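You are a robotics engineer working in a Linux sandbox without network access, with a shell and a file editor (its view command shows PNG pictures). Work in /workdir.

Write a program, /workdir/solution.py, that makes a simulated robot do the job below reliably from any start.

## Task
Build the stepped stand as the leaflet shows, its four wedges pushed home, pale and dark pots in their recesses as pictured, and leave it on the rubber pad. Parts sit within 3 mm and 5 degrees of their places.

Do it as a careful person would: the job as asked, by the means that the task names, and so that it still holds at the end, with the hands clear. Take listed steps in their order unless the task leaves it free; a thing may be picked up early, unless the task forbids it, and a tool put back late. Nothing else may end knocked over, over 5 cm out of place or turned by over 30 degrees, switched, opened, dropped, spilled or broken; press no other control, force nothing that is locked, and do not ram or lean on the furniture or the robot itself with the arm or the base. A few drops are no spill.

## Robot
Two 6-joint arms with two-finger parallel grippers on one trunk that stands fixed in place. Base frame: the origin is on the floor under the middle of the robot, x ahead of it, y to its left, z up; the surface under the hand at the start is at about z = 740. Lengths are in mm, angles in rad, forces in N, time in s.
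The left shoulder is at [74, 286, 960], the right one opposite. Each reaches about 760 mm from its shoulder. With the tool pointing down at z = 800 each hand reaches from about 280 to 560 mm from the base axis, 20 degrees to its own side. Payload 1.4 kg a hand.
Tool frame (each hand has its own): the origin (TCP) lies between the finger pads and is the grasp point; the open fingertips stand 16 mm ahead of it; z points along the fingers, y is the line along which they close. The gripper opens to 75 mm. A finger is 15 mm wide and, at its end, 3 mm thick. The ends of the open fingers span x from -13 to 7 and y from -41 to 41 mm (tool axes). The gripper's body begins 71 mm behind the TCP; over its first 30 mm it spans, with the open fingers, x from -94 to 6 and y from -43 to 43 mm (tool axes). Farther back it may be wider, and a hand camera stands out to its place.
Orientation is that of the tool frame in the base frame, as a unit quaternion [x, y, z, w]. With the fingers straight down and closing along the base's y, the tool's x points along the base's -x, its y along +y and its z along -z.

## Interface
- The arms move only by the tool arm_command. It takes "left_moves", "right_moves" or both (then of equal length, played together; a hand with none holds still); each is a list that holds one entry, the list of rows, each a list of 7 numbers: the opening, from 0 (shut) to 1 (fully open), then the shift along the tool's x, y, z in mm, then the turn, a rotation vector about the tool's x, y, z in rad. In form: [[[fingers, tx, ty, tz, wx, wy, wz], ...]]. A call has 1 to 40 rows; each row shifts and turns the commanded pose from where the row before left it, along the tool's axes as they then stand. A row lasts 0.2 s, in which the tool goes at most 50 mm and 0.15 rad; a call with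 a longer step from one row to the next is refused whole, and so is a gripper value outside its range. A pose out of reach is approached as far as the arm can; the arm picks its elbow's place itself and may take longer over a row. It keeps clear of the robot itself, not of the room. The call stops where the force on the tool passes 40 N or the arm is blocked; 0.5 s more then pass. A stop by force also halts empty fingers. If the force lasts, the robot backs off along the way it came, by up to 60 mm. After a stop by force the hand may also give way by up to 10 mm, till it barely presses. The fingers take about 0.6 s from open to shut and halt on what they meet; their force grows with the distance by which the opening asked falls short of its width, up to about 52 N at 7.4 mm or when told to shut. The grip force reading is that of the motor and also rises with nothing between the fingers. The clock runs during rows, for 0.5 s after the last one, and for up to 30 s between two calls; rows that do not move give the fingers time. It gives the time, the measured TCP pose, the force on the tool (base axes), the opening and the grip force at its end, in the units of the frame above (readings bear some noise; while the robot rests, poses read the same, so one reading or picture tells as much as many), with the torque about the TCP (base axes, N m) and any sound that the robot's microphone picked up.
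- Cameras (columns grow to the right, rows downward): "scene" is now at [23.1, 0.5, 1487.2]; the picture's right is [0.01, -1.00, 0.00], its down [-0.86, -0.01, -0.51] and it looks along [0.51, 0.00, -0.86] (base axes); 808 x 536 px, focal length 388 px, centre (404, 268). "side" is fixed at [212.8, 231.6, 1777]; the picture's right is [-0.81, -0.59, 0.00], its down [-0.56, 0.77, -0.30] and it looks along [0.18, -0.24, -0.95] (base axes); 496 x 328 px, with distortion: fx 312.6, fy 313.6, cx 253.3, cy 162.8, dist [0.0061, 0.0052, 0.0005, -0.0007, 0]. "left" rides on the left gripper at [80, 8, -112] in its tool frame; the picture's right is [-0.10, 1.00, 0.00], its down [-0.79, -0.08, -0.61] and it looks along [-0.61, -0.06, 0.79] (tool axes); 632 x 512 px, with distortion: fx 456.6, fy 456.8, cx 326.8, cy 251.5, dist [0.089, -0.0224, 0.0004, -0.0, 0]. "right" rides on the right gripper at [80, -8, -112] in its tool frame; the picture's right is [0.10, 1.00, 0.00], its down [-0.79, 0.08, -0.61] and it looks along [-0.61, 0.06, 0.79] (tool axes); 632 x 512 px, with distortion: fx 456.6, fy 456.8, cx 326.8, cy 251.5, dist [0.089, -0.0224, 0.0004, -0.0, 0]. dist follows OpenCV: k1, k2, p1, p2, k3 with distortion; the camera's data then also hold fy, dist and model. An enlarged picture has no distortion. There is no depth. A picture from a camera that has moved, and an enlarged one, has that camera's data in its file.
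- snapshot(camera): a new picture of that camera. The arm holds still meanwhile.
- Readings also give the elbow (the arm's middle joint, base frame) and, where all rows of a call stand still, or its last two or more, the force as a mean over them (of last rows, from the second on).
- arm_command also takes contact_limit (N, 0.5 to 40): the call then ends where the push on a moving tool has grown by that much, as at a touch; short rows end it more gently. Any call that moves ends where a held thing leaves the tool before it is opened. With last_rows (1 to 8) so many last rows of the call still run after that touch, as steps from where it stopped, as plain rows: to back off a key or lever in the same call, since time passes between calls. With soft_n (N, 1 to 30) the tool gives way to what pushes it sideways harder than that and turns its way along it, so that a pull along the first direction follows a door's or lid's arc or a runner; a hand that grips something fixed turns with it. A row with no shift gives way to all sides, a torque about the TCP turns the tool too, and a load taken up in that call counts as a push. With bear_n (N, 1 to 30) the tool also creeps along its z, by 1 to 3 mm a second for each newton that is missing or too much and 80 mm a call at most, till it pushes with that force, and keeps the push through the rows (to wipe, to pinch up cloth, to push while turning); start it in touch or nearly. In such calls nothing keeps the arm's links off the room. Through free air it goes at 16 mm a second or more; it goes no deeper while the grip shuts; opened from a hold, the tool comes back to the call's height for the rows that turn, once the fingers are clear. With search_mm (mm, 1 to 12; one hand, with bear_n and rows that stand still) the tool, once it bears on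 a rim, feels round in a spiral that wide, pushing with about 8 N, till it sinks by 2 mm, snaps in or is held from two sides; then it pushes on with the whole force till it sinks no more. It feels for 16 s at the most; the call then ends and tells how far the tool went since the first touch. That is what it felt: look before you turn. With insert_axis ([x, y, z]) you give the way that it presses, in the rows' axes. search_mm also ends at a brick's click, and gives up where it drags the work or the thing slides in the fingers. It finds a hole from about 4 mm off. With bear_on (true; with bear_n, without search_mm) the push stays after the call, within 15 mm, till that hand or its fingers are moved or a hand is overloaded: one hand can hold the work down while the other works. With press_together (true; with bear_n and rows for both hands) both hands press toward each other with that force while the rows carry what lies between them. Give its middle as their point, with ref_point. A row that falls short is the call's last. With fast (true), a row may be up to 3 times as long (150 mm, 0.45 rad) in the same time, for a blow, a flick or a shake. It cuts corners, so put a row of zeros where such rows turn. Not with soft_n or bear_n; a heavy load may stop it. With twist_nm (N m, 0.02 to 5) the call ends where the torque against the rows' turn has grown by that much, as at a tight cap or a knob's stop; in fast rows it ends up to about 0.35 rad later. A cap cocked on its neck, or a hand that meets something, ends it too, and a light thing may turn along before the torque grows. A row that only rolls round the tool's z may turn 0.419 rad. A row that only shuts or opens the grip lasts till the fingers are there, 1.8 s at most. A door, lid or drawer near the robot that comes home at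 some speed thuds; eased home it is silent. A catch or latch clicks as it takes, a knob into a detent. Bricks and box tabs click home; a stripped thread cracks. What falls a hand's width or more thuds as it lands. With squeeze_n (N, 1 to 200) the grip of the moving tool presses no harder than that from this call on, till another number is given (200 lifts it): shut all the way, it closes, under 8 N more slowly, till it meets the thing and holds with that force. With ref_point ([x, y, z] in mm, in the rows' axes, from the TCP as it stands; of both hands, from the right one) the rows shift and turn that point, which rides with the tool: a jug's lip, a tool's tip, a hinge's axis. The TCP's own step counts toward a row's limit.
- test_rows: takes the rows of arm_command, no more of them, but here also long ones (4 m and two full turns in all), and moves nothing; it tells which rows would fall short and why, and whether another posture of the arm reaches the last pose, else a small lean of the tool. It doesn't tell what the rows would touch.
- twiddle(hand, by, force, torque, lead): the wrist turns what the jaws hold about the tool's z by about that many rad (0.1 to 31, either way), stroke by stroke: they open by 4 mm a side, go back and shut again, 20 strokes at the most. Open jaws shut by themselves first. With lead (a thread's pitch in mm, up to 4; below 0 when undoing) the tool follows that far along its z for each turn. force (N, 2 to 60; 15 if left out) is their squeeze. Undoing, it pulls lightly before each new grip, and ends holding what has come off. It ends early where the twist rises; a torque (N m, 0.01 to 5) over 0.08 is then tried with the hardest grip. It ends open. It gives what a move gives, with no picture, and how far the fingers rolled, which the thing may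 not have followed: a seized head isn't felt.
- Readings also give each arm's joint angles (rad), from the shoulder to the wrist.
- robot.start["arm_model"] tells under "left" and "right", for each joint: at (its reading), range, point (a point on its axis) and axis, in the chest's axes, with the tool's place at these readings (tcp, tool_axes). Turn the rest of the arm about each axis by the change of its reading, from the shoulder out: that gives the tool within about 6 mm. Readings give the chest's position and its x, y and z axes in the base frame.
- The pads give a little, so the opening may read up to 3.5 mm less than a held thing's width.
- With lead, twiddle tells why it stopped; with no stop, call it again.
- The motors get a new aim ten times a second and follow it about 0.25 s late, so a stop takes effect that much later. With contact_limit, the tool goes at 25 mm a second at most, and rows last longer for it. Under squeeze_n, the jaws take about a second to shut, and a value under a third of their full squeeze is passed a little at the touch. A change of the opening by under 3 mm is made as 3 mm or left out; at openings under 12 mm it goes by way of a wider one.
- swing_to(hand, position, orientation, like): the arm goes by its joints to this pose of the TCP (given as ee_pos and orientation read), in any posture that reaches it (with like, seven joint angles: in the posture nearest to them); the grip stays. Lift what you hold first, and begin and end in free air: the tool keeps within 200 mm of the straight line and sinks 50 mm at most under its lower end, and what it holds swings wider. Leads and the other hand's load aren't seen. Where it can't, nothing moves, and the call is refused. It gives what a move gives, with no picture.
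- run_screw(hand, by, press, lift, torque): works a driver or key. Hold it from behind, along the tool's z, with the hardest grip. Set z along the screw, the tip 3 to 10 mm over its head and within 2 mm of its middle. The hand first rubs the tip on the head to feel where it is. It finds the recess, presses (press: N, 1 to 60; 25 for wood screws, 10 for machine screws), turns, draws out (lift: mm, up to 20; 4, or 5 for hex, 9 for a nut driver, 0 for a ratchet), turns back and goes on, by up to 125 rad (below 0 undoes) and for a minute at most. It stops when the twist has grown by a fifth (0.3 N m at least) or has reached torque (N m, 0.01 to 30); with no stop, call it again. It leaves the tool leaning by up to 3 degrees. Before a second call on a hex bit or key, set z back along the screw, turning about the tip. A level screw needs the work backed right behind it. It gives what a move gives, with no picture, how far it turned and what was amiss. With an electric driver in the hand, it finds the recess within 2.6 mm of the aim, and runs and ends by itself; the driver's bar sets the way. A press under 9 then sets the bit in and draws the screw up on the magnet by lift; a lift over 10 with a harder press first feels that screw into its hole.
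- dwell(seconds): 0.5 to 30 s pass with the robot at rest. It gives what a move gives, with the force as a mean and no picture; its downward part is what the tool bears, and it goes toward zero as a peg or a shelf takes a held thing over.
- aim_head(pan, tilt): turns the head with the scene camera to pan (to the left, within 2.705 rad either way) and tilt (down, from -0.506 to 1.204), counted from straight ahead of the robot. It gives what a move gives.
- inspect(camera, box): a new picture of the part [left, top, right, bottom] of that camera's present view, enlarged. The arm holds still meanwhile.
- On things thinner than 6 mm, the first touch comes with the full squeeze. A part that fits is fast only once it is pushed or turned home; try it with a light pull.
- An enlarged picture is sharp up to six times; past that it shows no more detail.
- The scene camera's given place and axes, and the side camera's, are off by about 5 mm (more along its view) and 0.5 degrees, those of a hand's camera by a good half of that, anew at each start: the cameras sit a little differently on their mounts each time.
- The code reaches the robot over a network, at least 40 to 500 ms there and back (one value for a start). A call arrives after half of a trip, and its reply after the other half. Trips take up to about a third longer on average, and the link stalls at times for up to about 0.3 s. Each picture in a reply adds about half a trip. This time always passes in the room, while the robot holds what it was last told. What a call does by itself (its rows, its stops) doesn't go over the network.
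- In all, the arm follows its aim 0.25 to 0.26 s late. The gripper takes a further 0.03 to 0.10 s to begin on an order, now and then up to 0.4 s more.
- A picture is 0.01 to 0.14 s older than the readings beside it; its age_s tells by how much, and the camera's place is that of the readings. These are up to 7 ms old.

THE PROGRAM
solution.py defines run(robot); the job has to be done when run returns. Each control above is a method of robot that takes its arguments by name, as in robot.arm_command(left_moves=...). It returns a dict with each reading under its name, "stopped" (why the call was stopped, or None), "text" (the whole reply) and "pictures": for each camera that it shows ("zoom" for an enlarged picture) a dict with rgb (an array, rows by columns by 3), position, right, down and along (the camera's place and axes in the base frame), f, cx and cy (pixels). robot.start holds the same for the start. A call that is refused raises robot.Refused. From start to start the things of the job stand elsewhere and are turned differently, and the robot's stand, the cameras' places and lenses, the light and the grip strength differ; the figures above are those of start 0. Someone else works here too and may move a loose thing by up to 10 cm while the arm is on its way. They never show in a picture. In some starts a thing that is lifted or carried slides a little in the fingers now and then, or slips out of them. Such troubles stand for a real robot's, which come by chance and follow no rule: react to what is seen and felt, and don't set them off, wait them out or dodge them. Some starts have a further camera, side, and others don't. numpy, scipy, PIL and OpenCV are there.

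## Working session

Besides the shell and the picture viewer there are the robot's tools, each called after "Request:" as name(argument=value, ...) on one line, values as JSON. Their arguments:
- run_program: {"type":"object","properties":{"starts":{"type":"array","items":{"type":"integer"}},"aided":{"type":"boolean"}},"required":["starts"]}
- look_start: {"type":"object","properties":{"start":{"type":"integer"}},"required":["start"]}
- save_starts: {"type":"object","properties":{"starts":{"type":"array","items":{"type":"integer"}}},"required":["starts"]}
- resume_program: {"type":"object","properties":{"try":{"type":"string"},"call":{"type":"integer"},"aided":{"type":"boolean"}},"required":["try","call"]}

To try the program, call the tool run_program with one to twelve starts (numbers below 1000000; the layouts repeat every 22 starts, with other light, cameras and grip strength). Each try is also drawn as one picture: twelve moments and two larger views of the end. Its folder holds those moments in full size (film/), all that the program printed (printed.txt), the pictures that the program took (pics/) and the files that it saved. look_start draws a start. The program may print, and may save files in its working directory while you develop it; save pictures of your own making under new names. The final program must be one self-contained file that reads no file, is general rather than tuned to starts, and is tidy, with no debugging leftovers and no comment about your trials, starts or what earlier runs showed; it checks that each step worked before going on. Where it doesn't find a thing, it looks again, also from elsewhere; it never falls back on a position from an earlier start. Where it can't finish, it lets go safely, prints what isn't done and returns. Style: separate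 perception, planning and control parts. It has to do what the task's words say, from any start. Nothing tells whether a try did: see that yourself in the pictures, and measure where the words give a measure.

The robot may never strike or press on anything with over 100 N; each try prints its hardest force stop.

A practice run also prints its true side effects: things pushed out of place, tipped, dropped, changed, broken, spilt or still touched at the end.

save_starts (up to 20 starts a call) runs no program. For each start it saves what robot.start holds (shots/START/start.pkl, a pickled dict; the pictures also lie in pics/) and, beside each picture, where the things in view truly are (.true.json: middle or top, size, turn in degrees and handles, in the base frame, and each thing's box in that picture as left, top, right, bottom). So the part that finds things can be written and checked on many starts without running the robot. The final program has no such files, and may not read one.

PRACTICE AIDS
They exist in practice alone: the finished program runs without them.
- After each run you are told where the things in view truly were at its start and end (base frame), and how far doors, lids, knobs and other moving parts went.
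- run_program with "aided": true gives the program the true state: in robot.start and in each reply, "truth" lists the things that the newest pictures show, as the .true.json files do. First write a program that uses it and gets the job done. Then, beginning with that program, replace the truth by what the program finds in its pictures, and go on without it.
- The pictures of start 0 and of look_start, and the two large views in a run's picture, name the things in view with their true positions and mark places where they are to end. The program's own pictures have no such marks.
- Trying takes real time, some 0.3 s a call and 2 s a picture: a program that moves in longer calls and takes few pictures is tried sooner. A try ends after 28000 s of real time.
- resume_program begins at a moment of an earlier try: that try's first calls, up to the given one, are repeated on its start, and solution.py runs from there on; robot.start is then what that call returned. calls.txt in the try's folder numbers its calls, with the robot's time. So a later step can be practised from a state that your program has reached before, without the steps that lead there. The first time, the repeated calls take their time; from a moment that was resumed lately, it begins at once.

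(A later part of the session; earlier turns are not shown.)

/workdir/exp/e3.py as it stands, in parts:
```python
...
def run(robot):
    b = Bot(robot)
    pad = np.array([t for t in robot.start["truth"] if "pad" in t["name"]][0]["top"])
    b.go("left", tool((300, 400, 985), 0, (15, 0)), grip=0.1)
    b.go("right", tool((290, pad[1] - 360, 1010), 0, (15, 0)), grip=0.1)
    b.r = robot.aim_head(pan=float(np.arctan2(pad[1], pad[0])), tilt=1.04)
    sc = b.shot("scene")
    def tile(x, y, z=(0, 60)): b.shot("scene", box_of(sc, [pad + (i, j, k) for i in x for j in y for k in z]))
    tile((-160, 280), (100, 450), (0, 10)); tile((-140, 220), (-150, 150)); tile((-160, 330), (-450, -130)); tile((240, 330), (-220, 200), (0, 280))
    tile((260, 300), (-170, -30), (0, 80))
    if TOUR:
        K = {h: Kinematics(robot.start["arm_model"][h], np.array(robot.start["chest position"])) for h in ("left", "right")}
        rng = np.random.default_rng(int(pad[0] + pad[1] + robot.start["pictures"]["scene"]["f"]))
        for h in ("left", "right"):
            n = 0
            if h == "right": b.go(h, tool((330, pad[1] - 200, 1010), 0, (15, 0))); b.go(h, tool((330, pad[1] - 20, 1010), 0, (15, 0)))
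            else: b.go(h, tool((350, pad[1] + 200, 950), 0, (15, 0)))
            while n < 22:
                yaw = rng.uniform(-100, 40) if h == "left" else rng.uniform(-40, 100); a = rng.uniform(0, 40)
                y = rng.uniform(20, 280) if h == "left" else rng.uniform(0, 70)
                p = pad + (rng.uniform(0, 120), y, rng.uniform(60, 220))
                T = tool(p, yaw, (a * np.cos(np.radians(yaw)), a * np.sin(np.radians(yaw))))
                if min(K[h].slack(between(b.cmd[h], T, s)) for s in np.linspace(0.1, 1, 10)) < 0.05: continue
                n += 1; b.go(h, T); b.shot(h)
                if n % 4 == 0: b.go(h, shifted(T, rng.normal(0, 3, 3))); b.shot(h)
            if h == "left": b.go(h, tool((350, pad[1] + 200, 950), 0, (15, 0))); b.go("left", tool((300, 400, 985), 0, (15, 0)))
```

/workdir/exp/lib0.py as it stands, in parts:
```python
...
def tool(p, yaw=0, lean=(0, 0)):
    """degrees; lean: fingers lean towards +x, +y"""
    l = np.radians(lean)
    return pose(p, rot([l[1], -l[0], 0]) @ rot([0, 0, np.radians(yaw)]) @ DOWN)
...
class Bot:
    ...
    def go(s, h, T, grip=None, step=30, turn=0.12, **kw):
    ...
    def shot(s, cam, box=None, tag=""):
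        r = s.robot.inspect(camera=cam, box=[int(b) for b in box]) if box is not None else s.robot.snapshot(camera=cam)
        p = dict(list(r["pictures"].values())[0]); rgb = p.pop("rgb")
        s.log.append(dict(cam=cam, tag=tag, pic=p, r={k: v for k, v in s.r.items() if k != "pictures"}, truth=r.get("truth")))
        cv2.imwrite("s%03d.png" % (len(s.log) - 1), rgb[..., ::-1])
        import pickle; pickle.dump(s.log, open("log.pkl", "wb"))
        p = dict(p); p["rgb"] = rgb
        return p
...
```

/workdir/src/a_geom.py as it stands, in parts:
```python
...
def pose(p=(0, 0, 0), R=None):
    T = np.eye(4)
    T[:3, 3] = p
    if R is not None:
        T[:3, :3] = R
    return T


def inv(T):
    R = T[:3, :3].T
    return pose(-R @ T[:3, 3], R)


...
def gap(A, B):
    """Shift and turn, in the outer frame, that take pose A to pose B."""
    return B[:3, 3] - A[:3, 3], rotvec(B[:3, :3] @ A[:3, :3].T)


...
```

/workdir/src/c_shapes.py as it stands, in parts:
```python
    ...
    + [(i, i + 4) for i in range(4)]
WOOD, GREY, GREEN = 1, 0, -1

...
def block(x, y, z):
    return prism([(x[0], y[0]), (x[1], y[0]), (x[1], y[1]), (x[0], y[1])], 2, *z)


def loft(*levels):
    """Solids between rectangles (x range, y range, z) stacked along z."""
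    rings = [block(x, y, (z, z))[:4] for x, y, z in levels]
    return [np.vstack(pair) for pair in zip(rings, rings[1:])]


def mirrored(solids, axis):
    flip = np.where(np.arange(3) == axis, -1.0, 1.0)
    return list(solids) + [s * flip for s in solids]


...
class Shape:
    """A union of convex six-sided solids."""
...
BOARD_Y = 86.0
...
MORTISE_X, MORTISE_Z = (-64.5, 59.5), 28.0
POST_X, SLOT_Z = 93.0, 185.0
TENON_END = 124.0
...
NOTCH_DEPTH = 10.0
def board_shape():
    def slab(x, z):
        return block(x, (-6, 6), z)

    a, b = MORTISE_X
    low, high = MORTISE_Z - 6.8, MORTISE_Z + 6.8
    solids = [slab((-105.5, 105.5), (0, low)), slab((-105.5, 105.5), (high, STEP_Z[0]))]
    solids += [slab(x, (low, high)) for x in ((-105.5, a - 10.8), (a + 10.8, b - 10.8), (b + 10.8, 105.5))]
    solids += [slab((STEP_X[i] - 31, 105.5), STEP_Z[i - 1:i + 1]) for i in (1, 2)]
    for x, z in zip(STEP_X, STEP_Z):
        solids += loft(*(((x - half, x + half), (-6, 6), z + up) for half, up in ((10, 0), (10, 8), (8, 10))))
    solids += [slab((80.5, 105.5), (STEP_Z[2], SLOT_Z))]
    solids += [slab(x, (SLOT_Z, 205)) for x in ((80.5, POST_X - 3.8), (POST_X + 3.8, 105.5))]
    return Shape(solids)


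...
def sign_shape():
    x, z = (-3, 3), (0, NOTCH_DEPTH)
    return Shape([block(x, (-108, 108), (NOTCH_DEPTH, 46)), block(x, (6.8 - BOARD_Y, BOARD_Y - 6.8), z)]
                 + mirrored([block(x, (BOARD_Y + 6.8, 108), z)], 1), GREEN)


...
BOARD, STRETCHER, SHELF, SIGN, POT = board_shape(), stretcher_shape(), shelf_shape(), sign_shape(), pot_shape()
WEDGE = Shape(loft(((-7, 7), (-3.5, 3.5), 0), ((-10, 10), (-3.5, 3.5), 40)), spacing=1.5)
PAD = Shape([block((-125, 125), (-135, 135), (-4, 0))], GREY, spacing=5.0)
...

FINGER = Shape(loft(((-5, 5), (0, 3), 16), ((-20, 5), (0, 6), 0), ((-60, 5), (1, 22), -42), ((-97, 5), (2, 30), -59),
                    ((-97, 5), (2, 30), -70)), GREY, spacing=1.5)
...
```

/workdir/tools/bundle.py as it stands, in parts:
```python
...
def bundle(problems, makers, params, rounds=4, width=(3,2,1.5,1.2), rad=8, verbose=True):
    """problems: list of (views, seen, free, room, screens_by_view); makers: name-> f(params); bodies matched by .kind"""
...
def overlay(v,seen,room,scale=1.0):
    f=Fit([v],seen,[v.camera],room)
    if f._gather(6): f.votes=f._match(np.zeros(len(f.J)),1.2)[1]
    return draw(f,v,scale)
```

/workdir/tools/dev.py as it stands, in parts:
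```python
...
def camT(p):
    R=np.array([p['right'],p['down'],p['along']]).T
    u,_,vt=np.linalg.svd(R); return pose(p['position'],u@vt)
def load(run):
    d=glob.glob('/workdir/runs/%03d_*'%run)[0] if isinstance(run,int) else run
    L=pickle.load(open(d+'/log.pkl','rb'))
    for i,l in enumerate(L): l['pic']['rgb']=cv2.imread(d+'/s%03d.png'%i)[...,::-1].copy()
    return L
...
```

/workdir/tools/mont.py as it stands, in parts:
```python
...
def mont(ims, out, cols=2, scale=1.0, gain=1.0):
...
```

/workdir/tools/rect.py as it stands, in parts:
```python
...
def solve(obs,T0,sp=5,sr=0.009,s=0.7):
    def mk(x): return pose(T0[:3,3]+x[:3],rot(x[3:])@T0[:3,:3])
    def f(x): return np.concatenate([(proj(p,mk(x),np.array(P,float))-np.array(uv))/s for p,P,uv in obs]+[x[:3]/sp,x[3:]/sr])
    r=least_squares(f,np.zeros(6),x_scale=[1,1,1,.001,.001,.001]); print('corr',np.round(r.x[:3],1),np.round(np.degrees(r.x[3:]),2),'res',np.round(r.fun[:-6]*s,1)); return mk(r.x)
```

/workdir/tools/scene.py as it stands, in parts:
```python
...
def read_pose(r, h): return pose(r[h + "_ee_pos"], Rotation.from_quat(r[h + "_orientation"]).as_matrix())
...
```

View /workdir/pics/a.png

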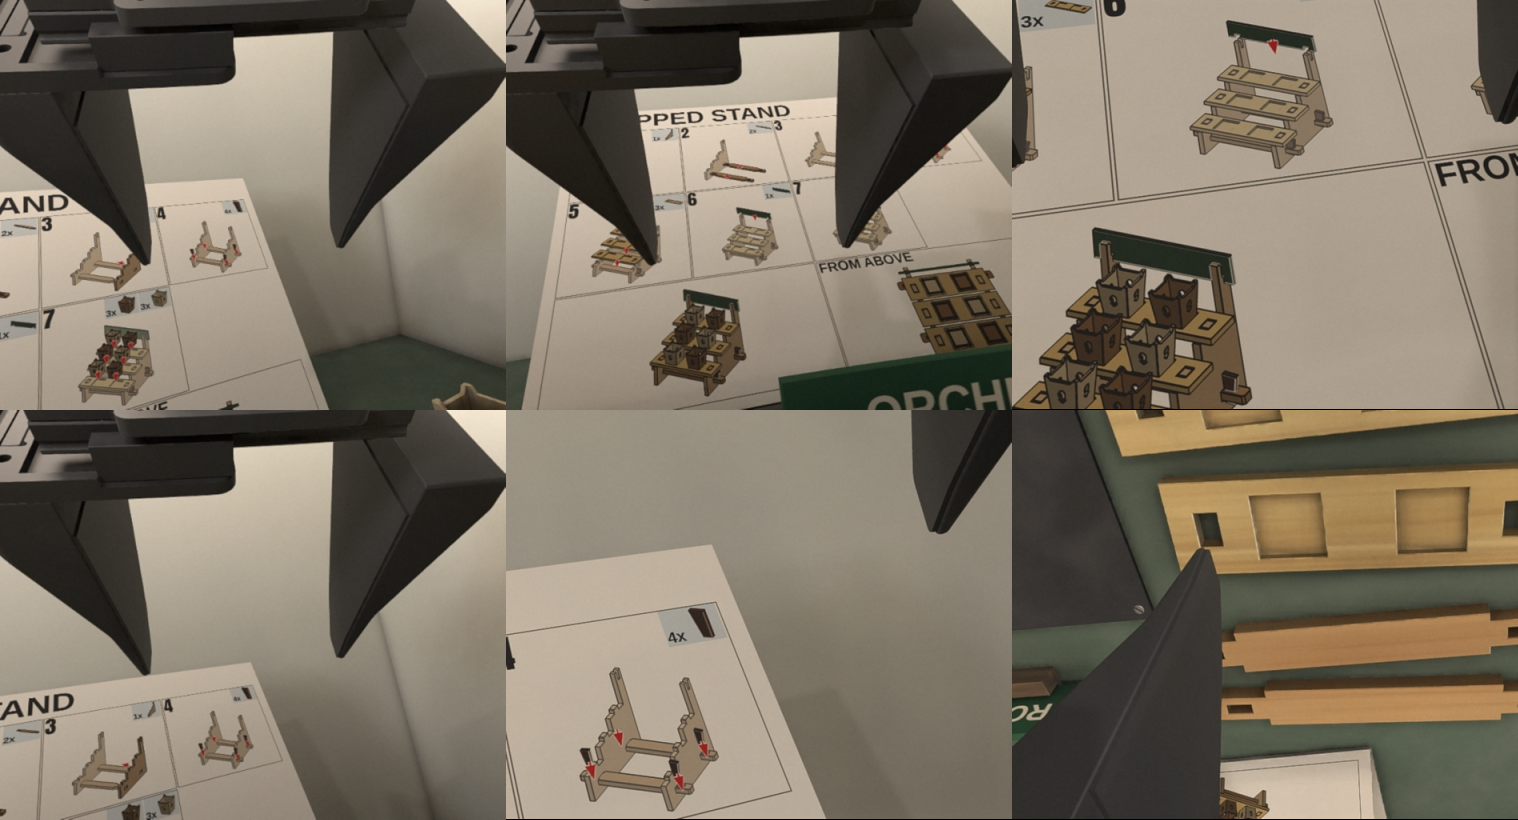

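```bash
cd /workdir/tools; export OMP_NUM_THREADS=1; python - <<'E'
s=open('/workdir/src/c_shapes.py').read()
s=s.replace("POST_X, SLOT_Z = 93.0, 185.0","POST_X, SLOT_Z = 93.0, 183.0")
s=s.replace("low, high = MORTISE_Z - 6.8, MORTISE_Z + 6.8","low, high = MORTISE_Z - 7, MORTISE_Z + 7.3")
s=s.replace("""    solids += [slab(x, (SLOT_Z, 205)) for x in ((80.5, POST_X - 3.8), (POST_X + 3.8, 105.5))]
""","""    prong = loft(*(((half, 12.5), (-6, 6), z) for half, z in ((3.8, SLOT_Z), (3.8, 202), (5.2, 205))))
    solids += [s + (POST_X, 0, 0) for s in mirrored(prong, 0)]
""")
s=s.replace("(NOTCH_DEPTH, 46)","(NOTCH_DEPTH, 45.3)").replace("(6.8 - BOARD_Y, BOARD_Y - 6.8)","(7 - BOARD_Y, BOARD_Y - 7)").replace("block(x, (BOARD_Y + 6.8, 108), z)], 1), GREEN)","block(x, (BOARD_Y + 7, 108), z)], 1), GREEN)")
s=s.replace("loft(((-7, 7), (-3.5, 3.5), 0)","loft(((-4.5, 4.5), (-3.5, 3.5), 0)")
a=s.index("RACK ="); b=s.index("FINGER =")
s=s[:a]+"""RACK = Shape([block((-80, 80.5), y, (0, z)) for y, z in (((-44, 44), 5), ((-44, -32.8), 20), ((-19.2, 19.2), 20), ((32.8, 44), 20))])
WEDGE_HOLDER = Shape([block((-18, 18), (-66, 66), (0, 18))])
SIGN_HOLDER = Shape([block((-16, 16), (-50, 50), (0, 5))] + mirrored([block((3.8, 16), (-50, 50), (0, 16.7))], 0))

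"""+s[b:]
open('/workdir/src/c_shapes.py','w').write(s)
E
cat > b5.py <<'E'
from bundle import *
LV=(16,12,4,-8,-22,-42)
def finger(p,sgn):
    lv=[((p['b%d'%i],p['f%d'%min(i,1)]),(p['i0'],p['t%d'%i]),z) for i,z in enumerate(LV)]
    return Shape(np.array(loft(*lv))*(1,sgn,1),GREY,1.0)
P=dict(f0=4,f1=5,i0=0.0)
for i,(b,t) in enumerate(((-5,3),(-9,4),(-16,5.5),(-28,9),(-41,14),(-60,22))): P['b%d'%i]=b; P['t%d'%i]=t
probs=[]; allv=[]
BACK=Shape([block((-2000,2000),(-2000,2000),(600,700))],GREEN)
for st in range(20):
    s=pickle.load(open('/workdir/shots/%d/start.pkl'%st,'rb'))
    for h in ('left','right'):
        pics=[(s['pictures'][h],s)]
        if st in (0,1,2,4,7,8):
            L=[l for l in load('/workdir/runs/006_start%d'%st) if l['cam']==h]; pics+=[(l['pic'],l['r']) for l in L[:2]]
        cam=Body('cam',None,inv(read_pose(s,h))@camT(s['pictures'][h]),None,spread((2,2,3),.3)); cam.nom=cam.local.copy(); vs=[]; scr={}
        for p,r in pics:
            v=View(p,cam); o=r[h+'_opening']/2; fs=[Body('f',finger(P,1),pose((0,o,0))),Body('f',finger(P,-1),pose((0,-o,0)))]; fs[0].kind='f+'; fs[1].kind='f-'
            vs.append(v); scr[v]=fs
        room=[Body('back',BACK,cam.local.copy())]; cam.origin=cam.local.copy()
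        f=Fit(vs[:1],scr[vs[0]],[cam],room+scr[vs[0]]).solve()
        probs.append((vs,[],[cam],room,scr))
bundle(probs,{'f+':lambda p:finger(p,1),'f-':lambda p:finger(p,-1)},P,rounds=10,width=(4,4,3,3,2,2,1.5,1.2),rad=12,verbose=True)
E=np.array([np.r_[gap(p[2][0].nom,p[2][0].local)[0],np.degrees(gap(p[2][0].nom,p[2][0].local)[1])] for p in probs]); print(E.mean(0),E.std(0))
o=[]
for i in (0,1,14,15,30,31):
    vs,_,_,room,scr=probs[i]
    for v in vs[:2]: o.append(overlay(v,scr[v],room+scr[v],1.5)[220:560,200:800])
mont(o[:9],'/workdir/pics/a.png',3)
E
time python b5.py
```

```text
{'f+': 0.2, 'f-': 0.18}
{'f+': 0.21, 'f-': 0.18}
{'f+': 0.22, 'f-': 0.19}
{'f+': 0.22, 'f-': 0.19}
{'f+': 0.23, 'f-': 0.2}
{'f+': 0.23, 'f-': 0.2}
{'f+': 0.23, 'f-': 0.2}
{'f+': 0.24, 'f-': 0.21}
{'f+': 0.24, 'f-': 0.21}
{'f+': 0.24, 'f-': 0.21}
f0=6.38(0.36) f1=7.15(0.34) i0=0.44(0.01) b0=-9.64(0.56) t0=2.59(0.13) b1=-13.43(0.43) t1=2.87(0.07) b2=-20.13(0.39) t2=4.67(0.05) b3=-28.38(0.37) t3=7.06(0.05) b4=-36.37(0.37) t4=12.60(0.05) b5=-57.95(0.35) t5=22.13(0.03)
[-0.14  0.05  0.44 -0.04  0.13 -0.01] [2.25 1.83 3.26 0.54 0.51 0.38]
real	0m22.670s
user	0m21.043s
sys	0m0.818s
```

View /workdir/pics/a.png

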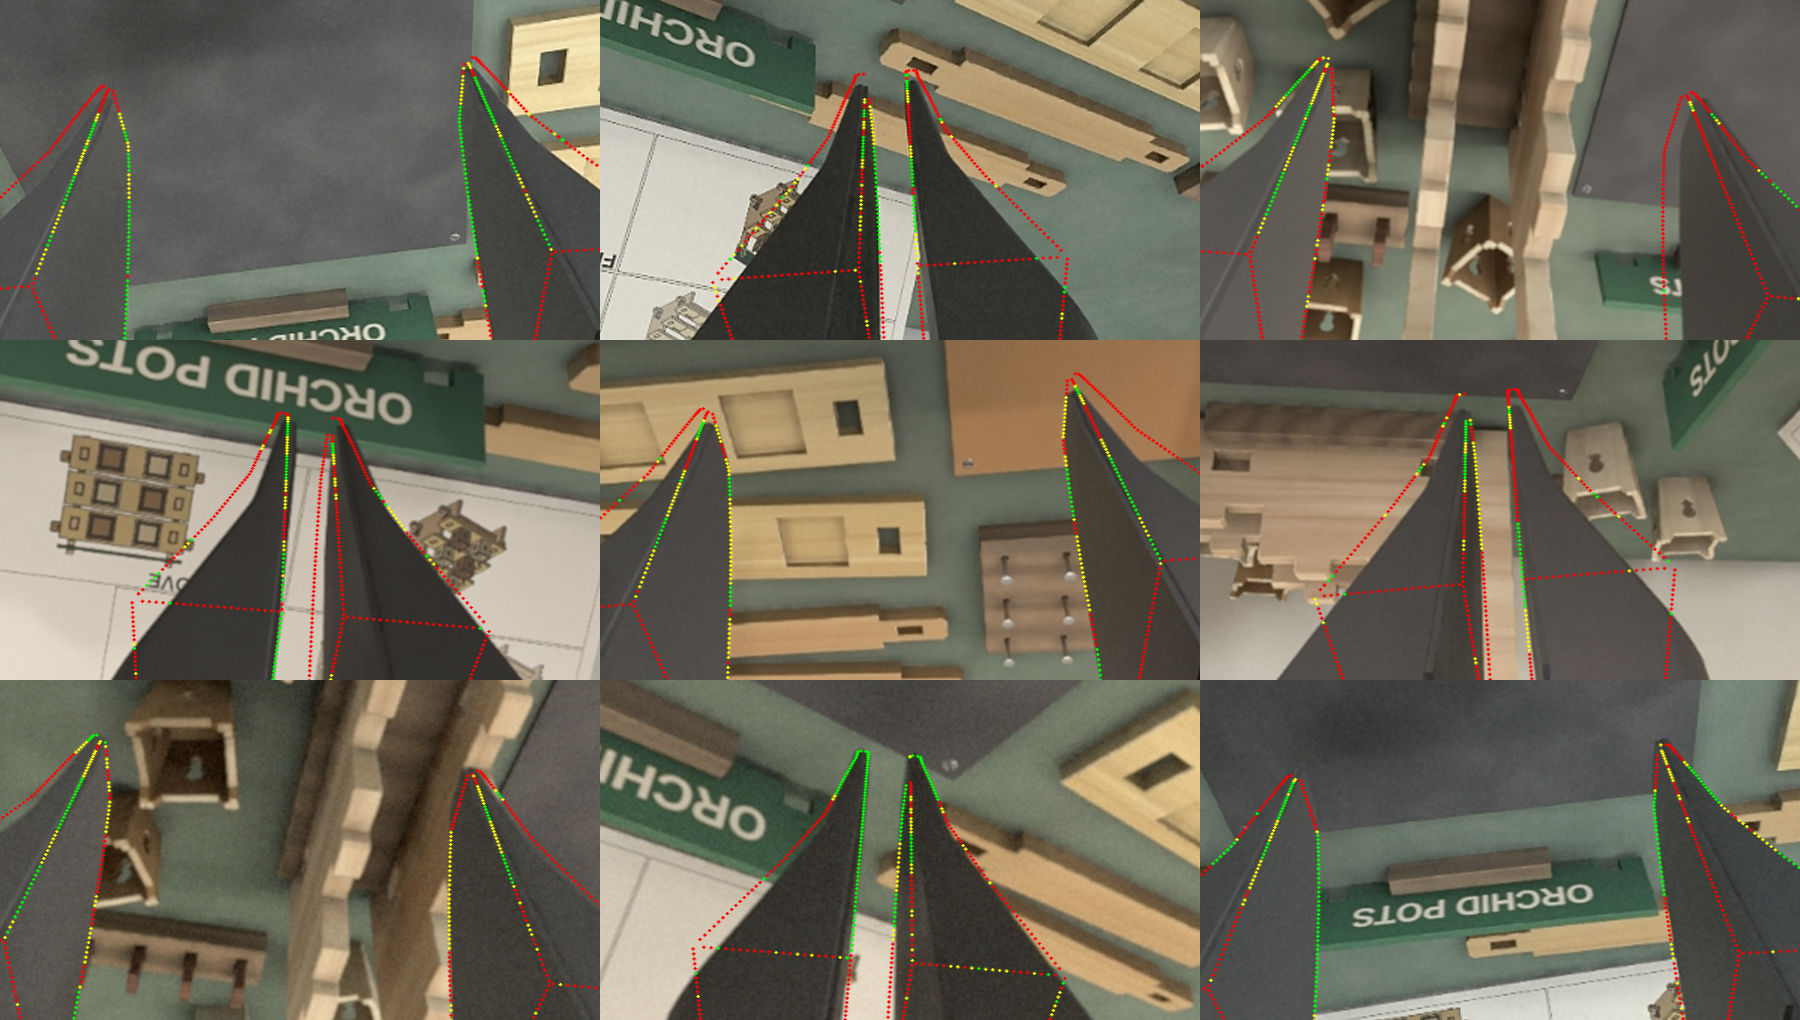

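```bash
cd /workdir; python - <<'E'
s=open('exp/e3.py').read()
s=s[:s.index("    if TOUR:")]+'''    for h,p in (("left",(400,330,1000)),("right",(400,pad[1]-300,1050))):
        for g in (1.0,0.55,0.15):
            b.go(h, tool(p, 0, (62, 0)), grip=g); b.go(h, tool(p, 0, (62, 0))); b.shot(h)
'''
open('exp/e7.py','w').write(s)
E
(cat src/a_geom.py src/b_kin.py exp/lib0.py; echo "QUIET=True"; cat exp/e7.py) > solution.py
```

```text
(no output)
```

Request:
run_program(starts=[13,14,15,16,17,18,19], aided=true)

```text
start 13: the program ran to its end; ended at 32 s after 27 calls; force stops 0; side effects: none; picture: runs/011_start13/film.png
truly, at the start (base frame, mm): rubber pad top [365.0, -100.0, 744.0], turned -90.0 degrees; stepped side board middle [350.0, -279.0, 847.0], turned 0.0 degrees; stepped side board middle [350.0, -331.0, 847.0], turned 0.0 degrees; tenoned stretcher middle [503.0, 162.0, 746.0], turned -89.0 degrees; tenoned stretcher middle [570.0, 178.0, 746.0], turned -92.0 degrees; wedge middle [520.0, -359.0, 765.0], turned 0.0 degrees; wedge middle [520.0, -393.0, 765.0], turned 0.0 degrees; wedge middle [520.0, -427.0, 765.0], turned 0.0 degrees; wedge middle [520.0, -461.0, 765.0], turned 0.0 degrees; step shelf middle [265.0, 162.0, 745.0], turned -90.0 degrees; pale little pot middle [241.0, -402.0, 768.0], turned -93.0 degrees; dark little pot middle [271.0, -483.0, 768.0], turned -88.0 degrees; step shelf middle [364.0, 166.0, 745.0], turned -92.0 degrees; dark little pot middle [387.0, -472.0, 768.0], turned -1.0 degrees; pale little pot middle [363.0, -394.0, 768.0], turned 143.0 degrees; step shelf middle [441.0, 162.0, 745.0], turned -90.0 degrees
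truly, at the end (base frame, mm): rubber pad top [365.0, -100.0, 744.0], turned -90.0 degrees; stepped side board middle [350.0, -279.0, 847.0], turned 0.0 degrees; stepped side board middle [350.0, -331.0, 847.0], turned 0.0 degrees; tenoned stretcher middle [503.0, 162.0, 746.0], turned -89.0 degrees; tenoned stretcher middle [570.0, 178.0, 746.0], turned -92.0 degrees; wedge middle [520.0, -359.0, 765.0], turned 0.0 degrees; wedge middle [520.0, -393.0, 765.0], turned 0.0 degrees; wedge middle [520.0, -427.0, 765.0], turned 0.0 degrees; wedge middle [520.0, -461.0, 765.0], turned 0.0 degrees; step shelf middle [265.0, 162.0, 745.0], turned -90.0 degrees; pale little pot middle [241.0, -402.0, 768.0], turned -93.0 degrees; dark little pot middle [271.0, -483.0, 768.0], turned -88.0 degrees; step shelf middle [364.0, 166.0, 745.0], turned -92.0 degrees; dark little pot middle [387.0, -472.0, 768.0], turned -1.0 degrees; pale little pot middle [363.0, -394.0, 768.0], turned 143.0 degrees; step shelf middle [441.0, 162.0, 745.0], turned -90.0 degrees

start 14: the program ran to its end; ended at 24 s after 27 calls; force stops 0; side effects: none; picture: runs/011_start14/film.png
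truly, at the start (base frame, mm): rubber pad top [415.0, -100.0, 744.0], turned -90.0 degrees; stepped side board middle [400.0, -279.0, 847.0], turned 0.0 degrees; stepped side board middle [400.0, -331.0, 847.0], turned 0.0 degrees; tenoned stretcher middle [576.0, 169.0, 746.0], turned -89.0 degrees; tenoned stretcher middle [636.0, 185.0, 746.0], turned -87.0 degrees; wedge middle [570.0, -359.0, 765.0], turned 0.0 degrees; wedge middle [570.0, -393.0, 765.0], turned 0.0 degrees; wedge middle [570.0, -427.0, 765.0], turned 0.0 degrees; wedge middle [570.0, -461.0, 765.0], turned 0.0 degrees; step shelf middle [306.0, 170.0, 745.0], turned -86.0 degrees; pale little pot middle [399.0, -393.0, 768.0], turned 107.0 degrees; dark little pot middle [307.0, -402.0, 768.0], turned 152.0 degrees; step shelf middle [403.0, 175.0, 745.0], turned -83.0 degrees; dark little pot middle [636.0, -288.0, 768.0], turned 171.0 degrees; pale little pot middle [373.0, -480.0, 768.0], turned -101.0 degrees; step shelf middle [491.0, 162.0, 745.0], turned -90.0 degrees
truly, at the end (base frame, mm): rubber pad top [415.0, -100.0, 744.0], turned -90.0 degrees; stepped side board middle [400.0, -279.0, 847.0], turned 0.0 degrees; stepped side board middle [400.0, -331.0, 847.0], turned 0.0 degrees; tenoned stretcher middle [576.0, 169.0, 746.0], turned -89.0 degrees; tenoned stretcher middle [636.0, 185.0, 746.0], turned -87.0 degrees; wedge middle [570.0, -359.0, 765.0], turned 0.0 degrees; wedge middle [570.0, -393.0, 765.0], turned 0.0 degrees; wedge middle [570.0, -427.0, 765.0], turned 0.0 degrees; wedge middle [570.0, -461.0, 765.0], turned 0.0 degrees; step shelf middle [306.0, 170.0, 745.0], turned -86.0 degrees; pale little pot middle [399.0, -393.0, 768.0], turned 107.0 degrees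; dark little pot middle [307.0, -402.0, 768.0], turned 152.0 degrees; step shelf middle [403.0, 175.0, 745.0], turned -83.0 degrees; dark little pot middle [636.0, -288.0, 768.0], turned 171.0 degrees; pale little pot middle [373.0, -480.0, 768.0], turned -101.0 degrees; step shelf middle [491.0, 162.0, 745.0], turned -90.0 degrees

start 15: the program ran to its end; ended at 21 s after 27 calls; force stops 0; side effects: none; picture: runs/011_start15/film.png
truly, at the start (base frame, mm): rubber pad top [315.0, 0.0, 744.0], turned -90.0 degrees; stepped side board middle [300.0, -179.0, 847.0], turned 0.0 degrees; stepped side board middle [300.0, -231.0, 847.0], turned 0.0 degrees; tenoned stretcher middle [467.0, 265.0, 746.0], turned -90.0 degrees; tenoned stretcher middle [548.0, 113.0, 746.0], turned 91.0 degrees; wedge middle [470.0, -259.0, 765.0], turned 0.0 degrees; wedge middle [470.0, -293.0, 765.0], turned 0.0 degrees; wedge middle [470.0, -327.0, 765.0], turned 0.0 degrees; wedge middle [470.0, -361.0, 765.0], turned 0.0 degrees; step shelf middle [203.0, 263.0, 745.0], turned -94.0 degrees; pale little pot middle [556.0, -284.0, 768.0], turned -58.0 degrees; dark little pot middle [563.0, -379.0, 768.0], turned -121.0 degrees; step shelf middle [312.0, 264.0, 745.0], turned -88.0 degrees; dark little pot middle [477.0, -156.0, 768.0], turned -95.0 degrees; pale little pot middle [231.0, -319.0, 768.0], turned 104.0 degrees; step shelf middle [404.0, 288.0, 745.0], turned -92.0 degrees
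truly, at the end (base frame, mm): rubber pad top [315.0, 0.0, 744.0], turned -90.0 degrees; stepped side board middle [300.0, -179.0, 847.0], turned 0.0 degrees; stepped side board middle [300.0, -231.0, 847.0], turned 0.0 degrees; tenoned stretcher middle [467.0, 265.0, 746.0], turned -90.0 degrees; tenoned stretcher middle [548.0, 113.0, 746.0], turned 91.0 degrees; wedge middle [470.0, -259.0, 765.0], turned 0.0 degrees; wedge middle [470.0, -293.0, 765.0], turned 0.0 degrees; wedge middle [470.0, -327.0, 765.0], turned 0.0 degrees; wedge middle [470.0, -361.0, 765.0], turned 0.0 degrees; step shelf middle [203.0, 263.0, 745.0], turned -94.0 degrees; pale little pot middle [556.0, -284.0, 768.0], turned -58.0 degrees; dark little pot middle [563.0, -379.0, 768.0], turned -121.0 degrees; step shelf middle [312.0, 264.0, 745.0], turned -88.0 degrees; dark little pot middle [477.0, -156.0, 768.0], turned -95.0 degrees; pale little pot middle [231.0, -319.0, 768.0], turned 104.0 degrees; step shelf middle [404.0, 288.0, 745.0], turned -92.0 degrees

start 16: the program ran to its end; ended at 21 s after 27 calls; force stops 0; side effects: none; picture: runs/011_start16/film.png
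truly, at the start (base frame, mm): rubber pad top [415.0, 0.0, 744.0], turned -90.0 degrees; stepped side board middle [399.0, -179.0, 847.0], turned 0.0 degrees; stepped side board middle [399.0, -231.0, 847.0], turned 0.0 degrees; tenoned stretcher middle [563.0, 267.0, 746.0], turned -93.0 degrees; tenoned stretcher middle [631.0, 186.0, 746.0], turned -87.0 degrees; wedge middle [570.0, -259.0, 765.0], turned 0.0 degrees; wedge middle [570.0, -293.0, 765.0], turned 0.0 degrees; wedge middle [570.0, -327.0, 765.0], turned 0.0 degrees; wedge middle [570.0, -361.0, 765.0], turned 0.0 degrees; step shelf middle [300.0, 266.0, 745.0], turned -91.0 degrees; pale little pot middle [296.0, -299.0, 768.0], turned 93.0 degrees; dark little pot middle [291.0, -385.0, 768.0], turned 49.0 degrees; step shelf middle [394.0, 267.0, 745.0], turned -90.0 degrees; dark little pot middle [688.0, -295.0, 768.0], turned -107.0 degrees; pale little pot middle [490.0, -344.0, 768.0], turned 41.0 degrees; step shelf middle [488.0, 266.0, 745.0], turned -91.0 degrees
truly, at the end (base frame, mm): rubber pad top [415.0, 0.0, 744.0], turned -90.0 degrees; stepped side board middle [399.0, -179.0, 847.0], turned 0.0 degrees; stepped side board middle [399.0, -231.0, 847.0], turned 0.0 degrees; tenoned stretcher middle [563.0, 267.0, 746.0], turned -93.0 degrees; tenoned stretcher middle [631.0, 186.0, 746.0], turned -87.0 degrees; wedge middle [570.0, -293.0, 765.0], turned 0.0 degrees; wedge middle [570.0, -327.0, 765.0], turned 0.0 degrees; wedge middle [570.0, -361.0, 765.0], turned 0.0 degrees; step shelf middle [300.0, 266.0, 745.0], turned -91.0 degrees; pale little pot middle [296.0, -299.0, 768.0], turned 93.0 degrees; dark little pot middle [291.0, -385.0, 768.0], turned 49.0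 degrees; step shelf middle [394.0, 267.0, 745.0], turned -90.0 degrees; dark little pot middle [688.0, -295.0, 768.0], turned -107.0 degrees; pale little pot middle [490.0, -344.0, 768.0], turned 41.0 degrees; step shelf middle [488.0, 266.0, 745.0], turned -91.0 degrees; pale little pot middle [572.0, -195.0, 768.0], turned -34.0 degrees

start 17: the program ran to its end; ended at 19 s after 27 calls; force stops 0; side effects: none; picture: runs/011_start17/film.png
truly, at the start (base frame, mm): rubber pad top [365.0, -50.0, 744.0], turned -90.0 degrees; stepped side board middle [350.0, -229.0, 847.0], turned 0.0 degrees; stepped side board middle [350.0, -281.0, 847.0], turned 0.0 degrees; tenoned stretcher middle [514.0, 213.0, 746.0], turned -92.0 degrees; tenoned stretcher middle [571.0, 200.0, 746.0], turned -92.0 degrees; wedge middle [520.0, -309.0, 765.0], turned 0.0 degrees; wedge middle [520.0, -343.0, 765.0], turned 0.0 degrees; wedge middle [520.0, -377.0, 765.0], turned 0.0 degrees; wedge middle [520.0, -411.0, 765.0], turned 0.0 degrees; step shelf middle [257.0, 224.0, 745.0], turned -96.0 degrees; pale little pot middle [260.0, -341.0, 768.0], turned -95.0 degrees; dark little pot middle [255.0, -450.0, 768.0], turned 130.0 degrees; step shelf middle [353.0, 212.0, 745.0], turned -90.0 degrees; dark little pot middle [420.0, -411.0, 768.0], turned -76.0 degrees; pale little pot middle [339.0, -452.0, 768.0], turned 130.0 degrees; step shelf middle [437.0, 213.0, 745.0], turned -88.0 degrees
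truly, at the end (base frame, mm): rubber pad top [365.0, -50.0, 744.0], turned -90.0 degrees; stepped side board middle [350.0, -229.0, 847.0], turned 0.0 degrees; stepped side board middle [350.0, -281.0, 847.0], turned 0.0 degrees; tenoned stretcher middle [514.0, 213.0, 746.0], turned -92.0 degrees; tenoned stretcher middle [571.0, 200.0, 746.0], turned -92.0 degrees; wedge middle [520.0, -309.0, 765.0], turned 0.0 degrees; wedge middle [520.0, -343.0, 765.0], turned 0.0 degrees; wedge middle [520.0, -377.0, 765.0], turned 0.0 degrees; wedge middle [520.0, -411.0, 765.0], turned 0.0 degrees; step shelf middle [257.0, 224.0, 745.0], turned -96.0 degrees; pale little pot middle [260.0, -341.0, 768.0], turned -95.0 degrees; dark little pot middle [255.0, -450.0, 768.0], turned 130.0 degrees; step shelf middle [353.0, 212.0, 745.0], turned -90.0 degrees; dark little pot middle [420.0, -411.0, 768.0], turned -76.0 degrees; pale little pot middle [339.0, -452.0, 768.0], turned 130.0 degrees; step shelf middle [437.0, 213.0, 745.0], turned -88.0 degrees

start 18: the program ran to its end; ended at 20 s after 27 calls; force stops 0; side effects: none; picture: runs/011_start18/film.png
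truly, at the start (base frame, mm): rubber pad top [415.0, 0.0, 744.0], turned -90.0 degrees; stepped side board middle [399.0, -179.0, 847.0], turned 0.0 degrees; stepped side board middle [399.0, -231.0, 847.0], turned 0.0 degrees; tenoned stretcher middle [571.0, 258.0, 746.0], turned -93.0 degrees; tenoned stretcher middle [629.0, 265.0, 746.0], turned -90.0 degrees; wedge middle [570.0, -259.0, 765.0], turned 0.0 degrees; wedge middle [570.0, -293.0, 765.0], turned 0.0 degrees; wedge middle [570.0, -327.0, 765.0], turned 0.0 degrees; step shelf middle [316.0, 271.0, 745.0], turned -88.0 degrees; pale little pot middle [481.0, -366.0, 768.0], turned -106.0 degrees; dark little pot middle [307.0, -333.0, 768.0], turned 166.0 degrees; step shelf middle [403.0, 262.0, 745.0], turned -90.0 degrees; dark little pot middle [675.0, -273.0, 768.0], turned 105.0 degrees; pale little pot middle [667.0, -399.0, 768.0], turned -81.0 degrees; step shelf middle [491.0, 264.0, 745.0], turned -94.0 degrees; pale little pot middle [402.0, -330.0, 768.0], turned -106.0 degrees
truly, at the end (base frame, mm): rubber pad top [415.0, 0.0, 744.0], turned -90.0 degrees; stepped side board middle [399.0, -179.0, 847.0], turned 0.0 degrees; stepped side board middle [399.0, -231.0, 847.0], turned 0.0 degrees; tenoned stretcher middle [571.0, 258.0, 746.0], turned -93.0 degrees; tenoned stretcher middle [629.0, 265.0, 746.0], turned -90.0 degrees; wedge middle [570.0, -293.0, 765.0], turned 0.0 degrees; wedge middle [570.0, -327.0, 765.0], turned 0.0 degrees; wedge middle [570.0, -361.0, 765.0], turned 0.0 degrees; step shelf middle [316.0, 271.0, 745.0], turned -88.0 degrees; pale little pot middle [481.0, -366.0, 768.0], turned -106.0 degrees; dark little pot middle [307.0, -333.0, 768.0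], turned 166.0 degrees; step shelf middle [403.0, 262.0, 745.0], turned -90.0 degrees; dark little pot middle [675.0, -273.0, 768.0], turned 105.0 degrees; pale little pot middle [667.0, -399.0, 768.0], turned -81.0 degrees; step shelf middle [491.0, 264.0, 745.0], turned -94.0 degrees; pale little pot middle [402.0, -330.0, 768.0], turned -106.0 degrees

start 19: the program ran to its end; ended at 18 s after 27 calls; force stops 0; side effects: none; picture: runs/011_start19/film.png
truly, at the start (base frame, mm): rubber pad top [365.0, -50.0, 744.0], turned -90.0 degrees; stepped side board middle [349.0, -229.0, 847.0], turned 0.0 degrees; stepped side board middle [349.0, -281.0, 847.0], turned 0.0 degrees; tenoned stretcher middle [514.0, 218.0, 746.0], turned -92.0 degrees; tenoned stretcher middle [568.0, 205.0, 746.0], turned -91.0 degrees; wedge middle [520.0, -309.0, 765.0], turned 0.0 degrees; wedge middle [520.0, -343.0, 765.0], turned 0.0 degrees; wedge middle [520.0, -377.0, 765.0], turned 0.0 degrees; step shelf middle [265.0, 220.0, 745.0], turned -85.0 degrees; pale little pot middle [347.0, -370.0, 768.0], turned 27.0 degrees; dark little pot middle [449.0, -338.0, 768.0], turned 30.0 degrees; step shelf middle [356.0, 216.0, 745.0], turned -86.0 degrees; dark little pot middle [655.0, -386.0, 768.0], turned -136.0 degrees; pale little pot middle [540.0, -233.0, 768.0], turned 169.0 degrees; step shelf middle [445.0, 222.0, 745.0], turned -90.0 degrees; pale little pot middle [429.0, -425.0, 768.0], turned 7.0 degrees
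truly, at the end (base frame, mm): rubber pad top [365.0, -50.0, 744.0], turned -90.0 degrees; stepped side board middle [349.0, -229.0, 847.0], turned 0.0 degrees; stepped side board middle [349.0, -281.0, 847.0], turned 0.0 degrees; tenoned stretcher middle [514.0, 218.0, 746.0], turned -92.0 degrees; tenoned stretcher middle [568.0, 205.0, 746.0], turned -91.0 degrees; wedge middle [520.0, -309.0, 765.0], turned 0.0 degrees; wedge middle [520.0, -377.0, 765.0], turned 0.0 degrees; wedge middle [520.0, -411.0, 765.0], turned 0.0 degrees; step shelf middle [265.0, 220.0, 745.0], turned -85.0 degrees; pale little pot middle [347.0, -370.0, 768.0], turned 27.0 degrees; dark little pot middle [449.0, -338.0, 768.0], turned 30.0 degrees; step shelf middle [356.0, 216.0, 745.0], turned -86.0 degrees; dark little pot middle [655.0, -386.0, 768.0], turned -136.0 degrees; pale little pot middle [540.0, -233.0, 768.0], turned 169.0 degrees; step shelf middle [445.0, 222.0, 745.0], turned -90.0 degrees; pale little pot middle [429.0, -425.0, 768.0], turned 7.0 degrees
```

```bash
cd /workdir/tools; export OMP_NUM_THREADS=1
python - <<'E'
s=open('/workdir/src/c_shapes.py').read()
s=s.replace("WOOD, GREY, GREEN = 1, 0, -1","WOOD, GREY, GREEN, DARK = 1, 0, -1, -0.01")
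open('/workdir/src/c_shapes.py','w').write(s)
s=open('/workdir/src/d_vision.py').read()
s=s.replace("""            good &= (tints[b0] != tints[b1]) | (np.linalg.norm(n0 - n1, axis=1) > 0.4)
""","""            if body.shape.tint == DARK:
                self.brighter = np.where(tints[b0] == DARK, 1, 0) - (tints[b1] == DARK)
                good &= self.brighter != 0
            good &= (tints[b0] != tints[b1]) | (np.linalg.norm(n0 - n1, axis=1) > 0.4)
""")
open('/workdir/src/d_vision.py','w').write(s)
E
cat > b5.py <<'E'
from bundle import *
LV=(16,13,4,-6,-18,-40,-60)
def finger(p,sgn):
    lv=[((p['b%d'%i],p['_f']),(p['i0'],p['t%d'%i]),z) for i,z in enumerate(LV)]
    sh=Shape(np.array(loft(*lv))*(1,sgn,1),DARK,1.0); e,t=sh.edges; k=e[:,2]>-38; sh.edges=(e[k],t[k]); return sh
P=dict(_f=5,i0=0.3)
for i,(b,t) in enumerate(((-5,2.5),(-9,3),(-17,4.5),(-25,6.5),(-34,10),(-56,19),(-90,27))): P['b%d'%i]=b; P['t%d'%i]=t
probs=[]
for st in range(13,20):
    L=load('/workdir/runs/011_start%d'%st)
    for h in ('left','right'):
        pics=[(l['pic'],l['r']) for l in L if l['cam']==h]
        cam=Body('cam',None,inv(read_pose(pics[0][1],h))@camT(pics[0][0]),None,spread((2,2,3),.3)); cam.nom=cam.local.copy(); vs=[]; scr={}
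        for p,r in pics:
            v=View(p,cam); o=r[h+'_opening']/2; fs=[Body('f',finger(P,1),pose((0,o,0))),Body('f',finger(P,-1),pose((0,-o,0)))]; fs[0].kind='f+'; fs[1].kind='f-'
            vs.append(v); scr[v]=fs
        cam.origin=cam.local.copy()
        f=Fit(vs[:1],scr[vs[0]],[cam],scr[vs[0]]).solve()
        probs.append((vs,[],[cam],[],scr))
bundle(probs,{'f+':lambda p:finger(p,1),'f-':lambda p:finger(p,-1)},P,rounds=12,width=(5,4,4,3,3,2,2,1.5,1.2),rad=14,verbose=True)
E=np.array([np.r_[gap(p[2][0].nom,p[2][0].local)[0],np.degrees(gap(p[2][0].nom,p[2][0].local)[1])] for p in probs]); print(E.mean(0),E.std(0))
o=[]
for i in (0,5):
    vs,_,_,room,scr=probs[i]
    for v in vs: o.append(overlay(v,scr[v],room+scr[v],1.5)[220:560,200:800])
mont(o[:9],'/workdir/pics/a.png',3)
E
time python b5.py
```

```text
{'f+': 0.7, 'f-': 0.71}
{'f+': 0.83, 'f-': 0.84}
{'f+': 0.83, 'f-': 0.83}
{'f+': 0.83, 'f-': 0.83}
{'f+': 0.83, 'f-': 0.83}
{'f+': 0.83, 'f-': 0.83}
{'f+': 0.83, 'f-': 0.84}
{'f+': 0.83, 'f-': 0.84}
{'f+': 0.83, 'f-': 0.84}
{'f+': 0.83, 'f-': 0.84}
{'f+': 0.83, 'f-': 0.84}
{'f+': 0.83, 'f-': 0.84}
i0=0.48(0.01) b0=-7.23(0.36) t0=2.39(0.07) b1=-9.91(0.20) t1=3.17(0.04) b2=-18.18(0.15) t2=4.83(0.03) b3=-24.53(0.13) t3=6.29(0.03) b4=-31.26(0.13) t4=9.97(0.04) b5=-47.33(0.19) t5=19.36(0.06) b6=-90.00(3.00) t6=27.00(3.00)
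[-1.63  0.69 -0.54  0.03  0.43  0.  ] [1.93 1.48 2.97 0.22 0.23 0.17]
real	0m12.896s
user	0m12.675s
sys	0m0.206s
```

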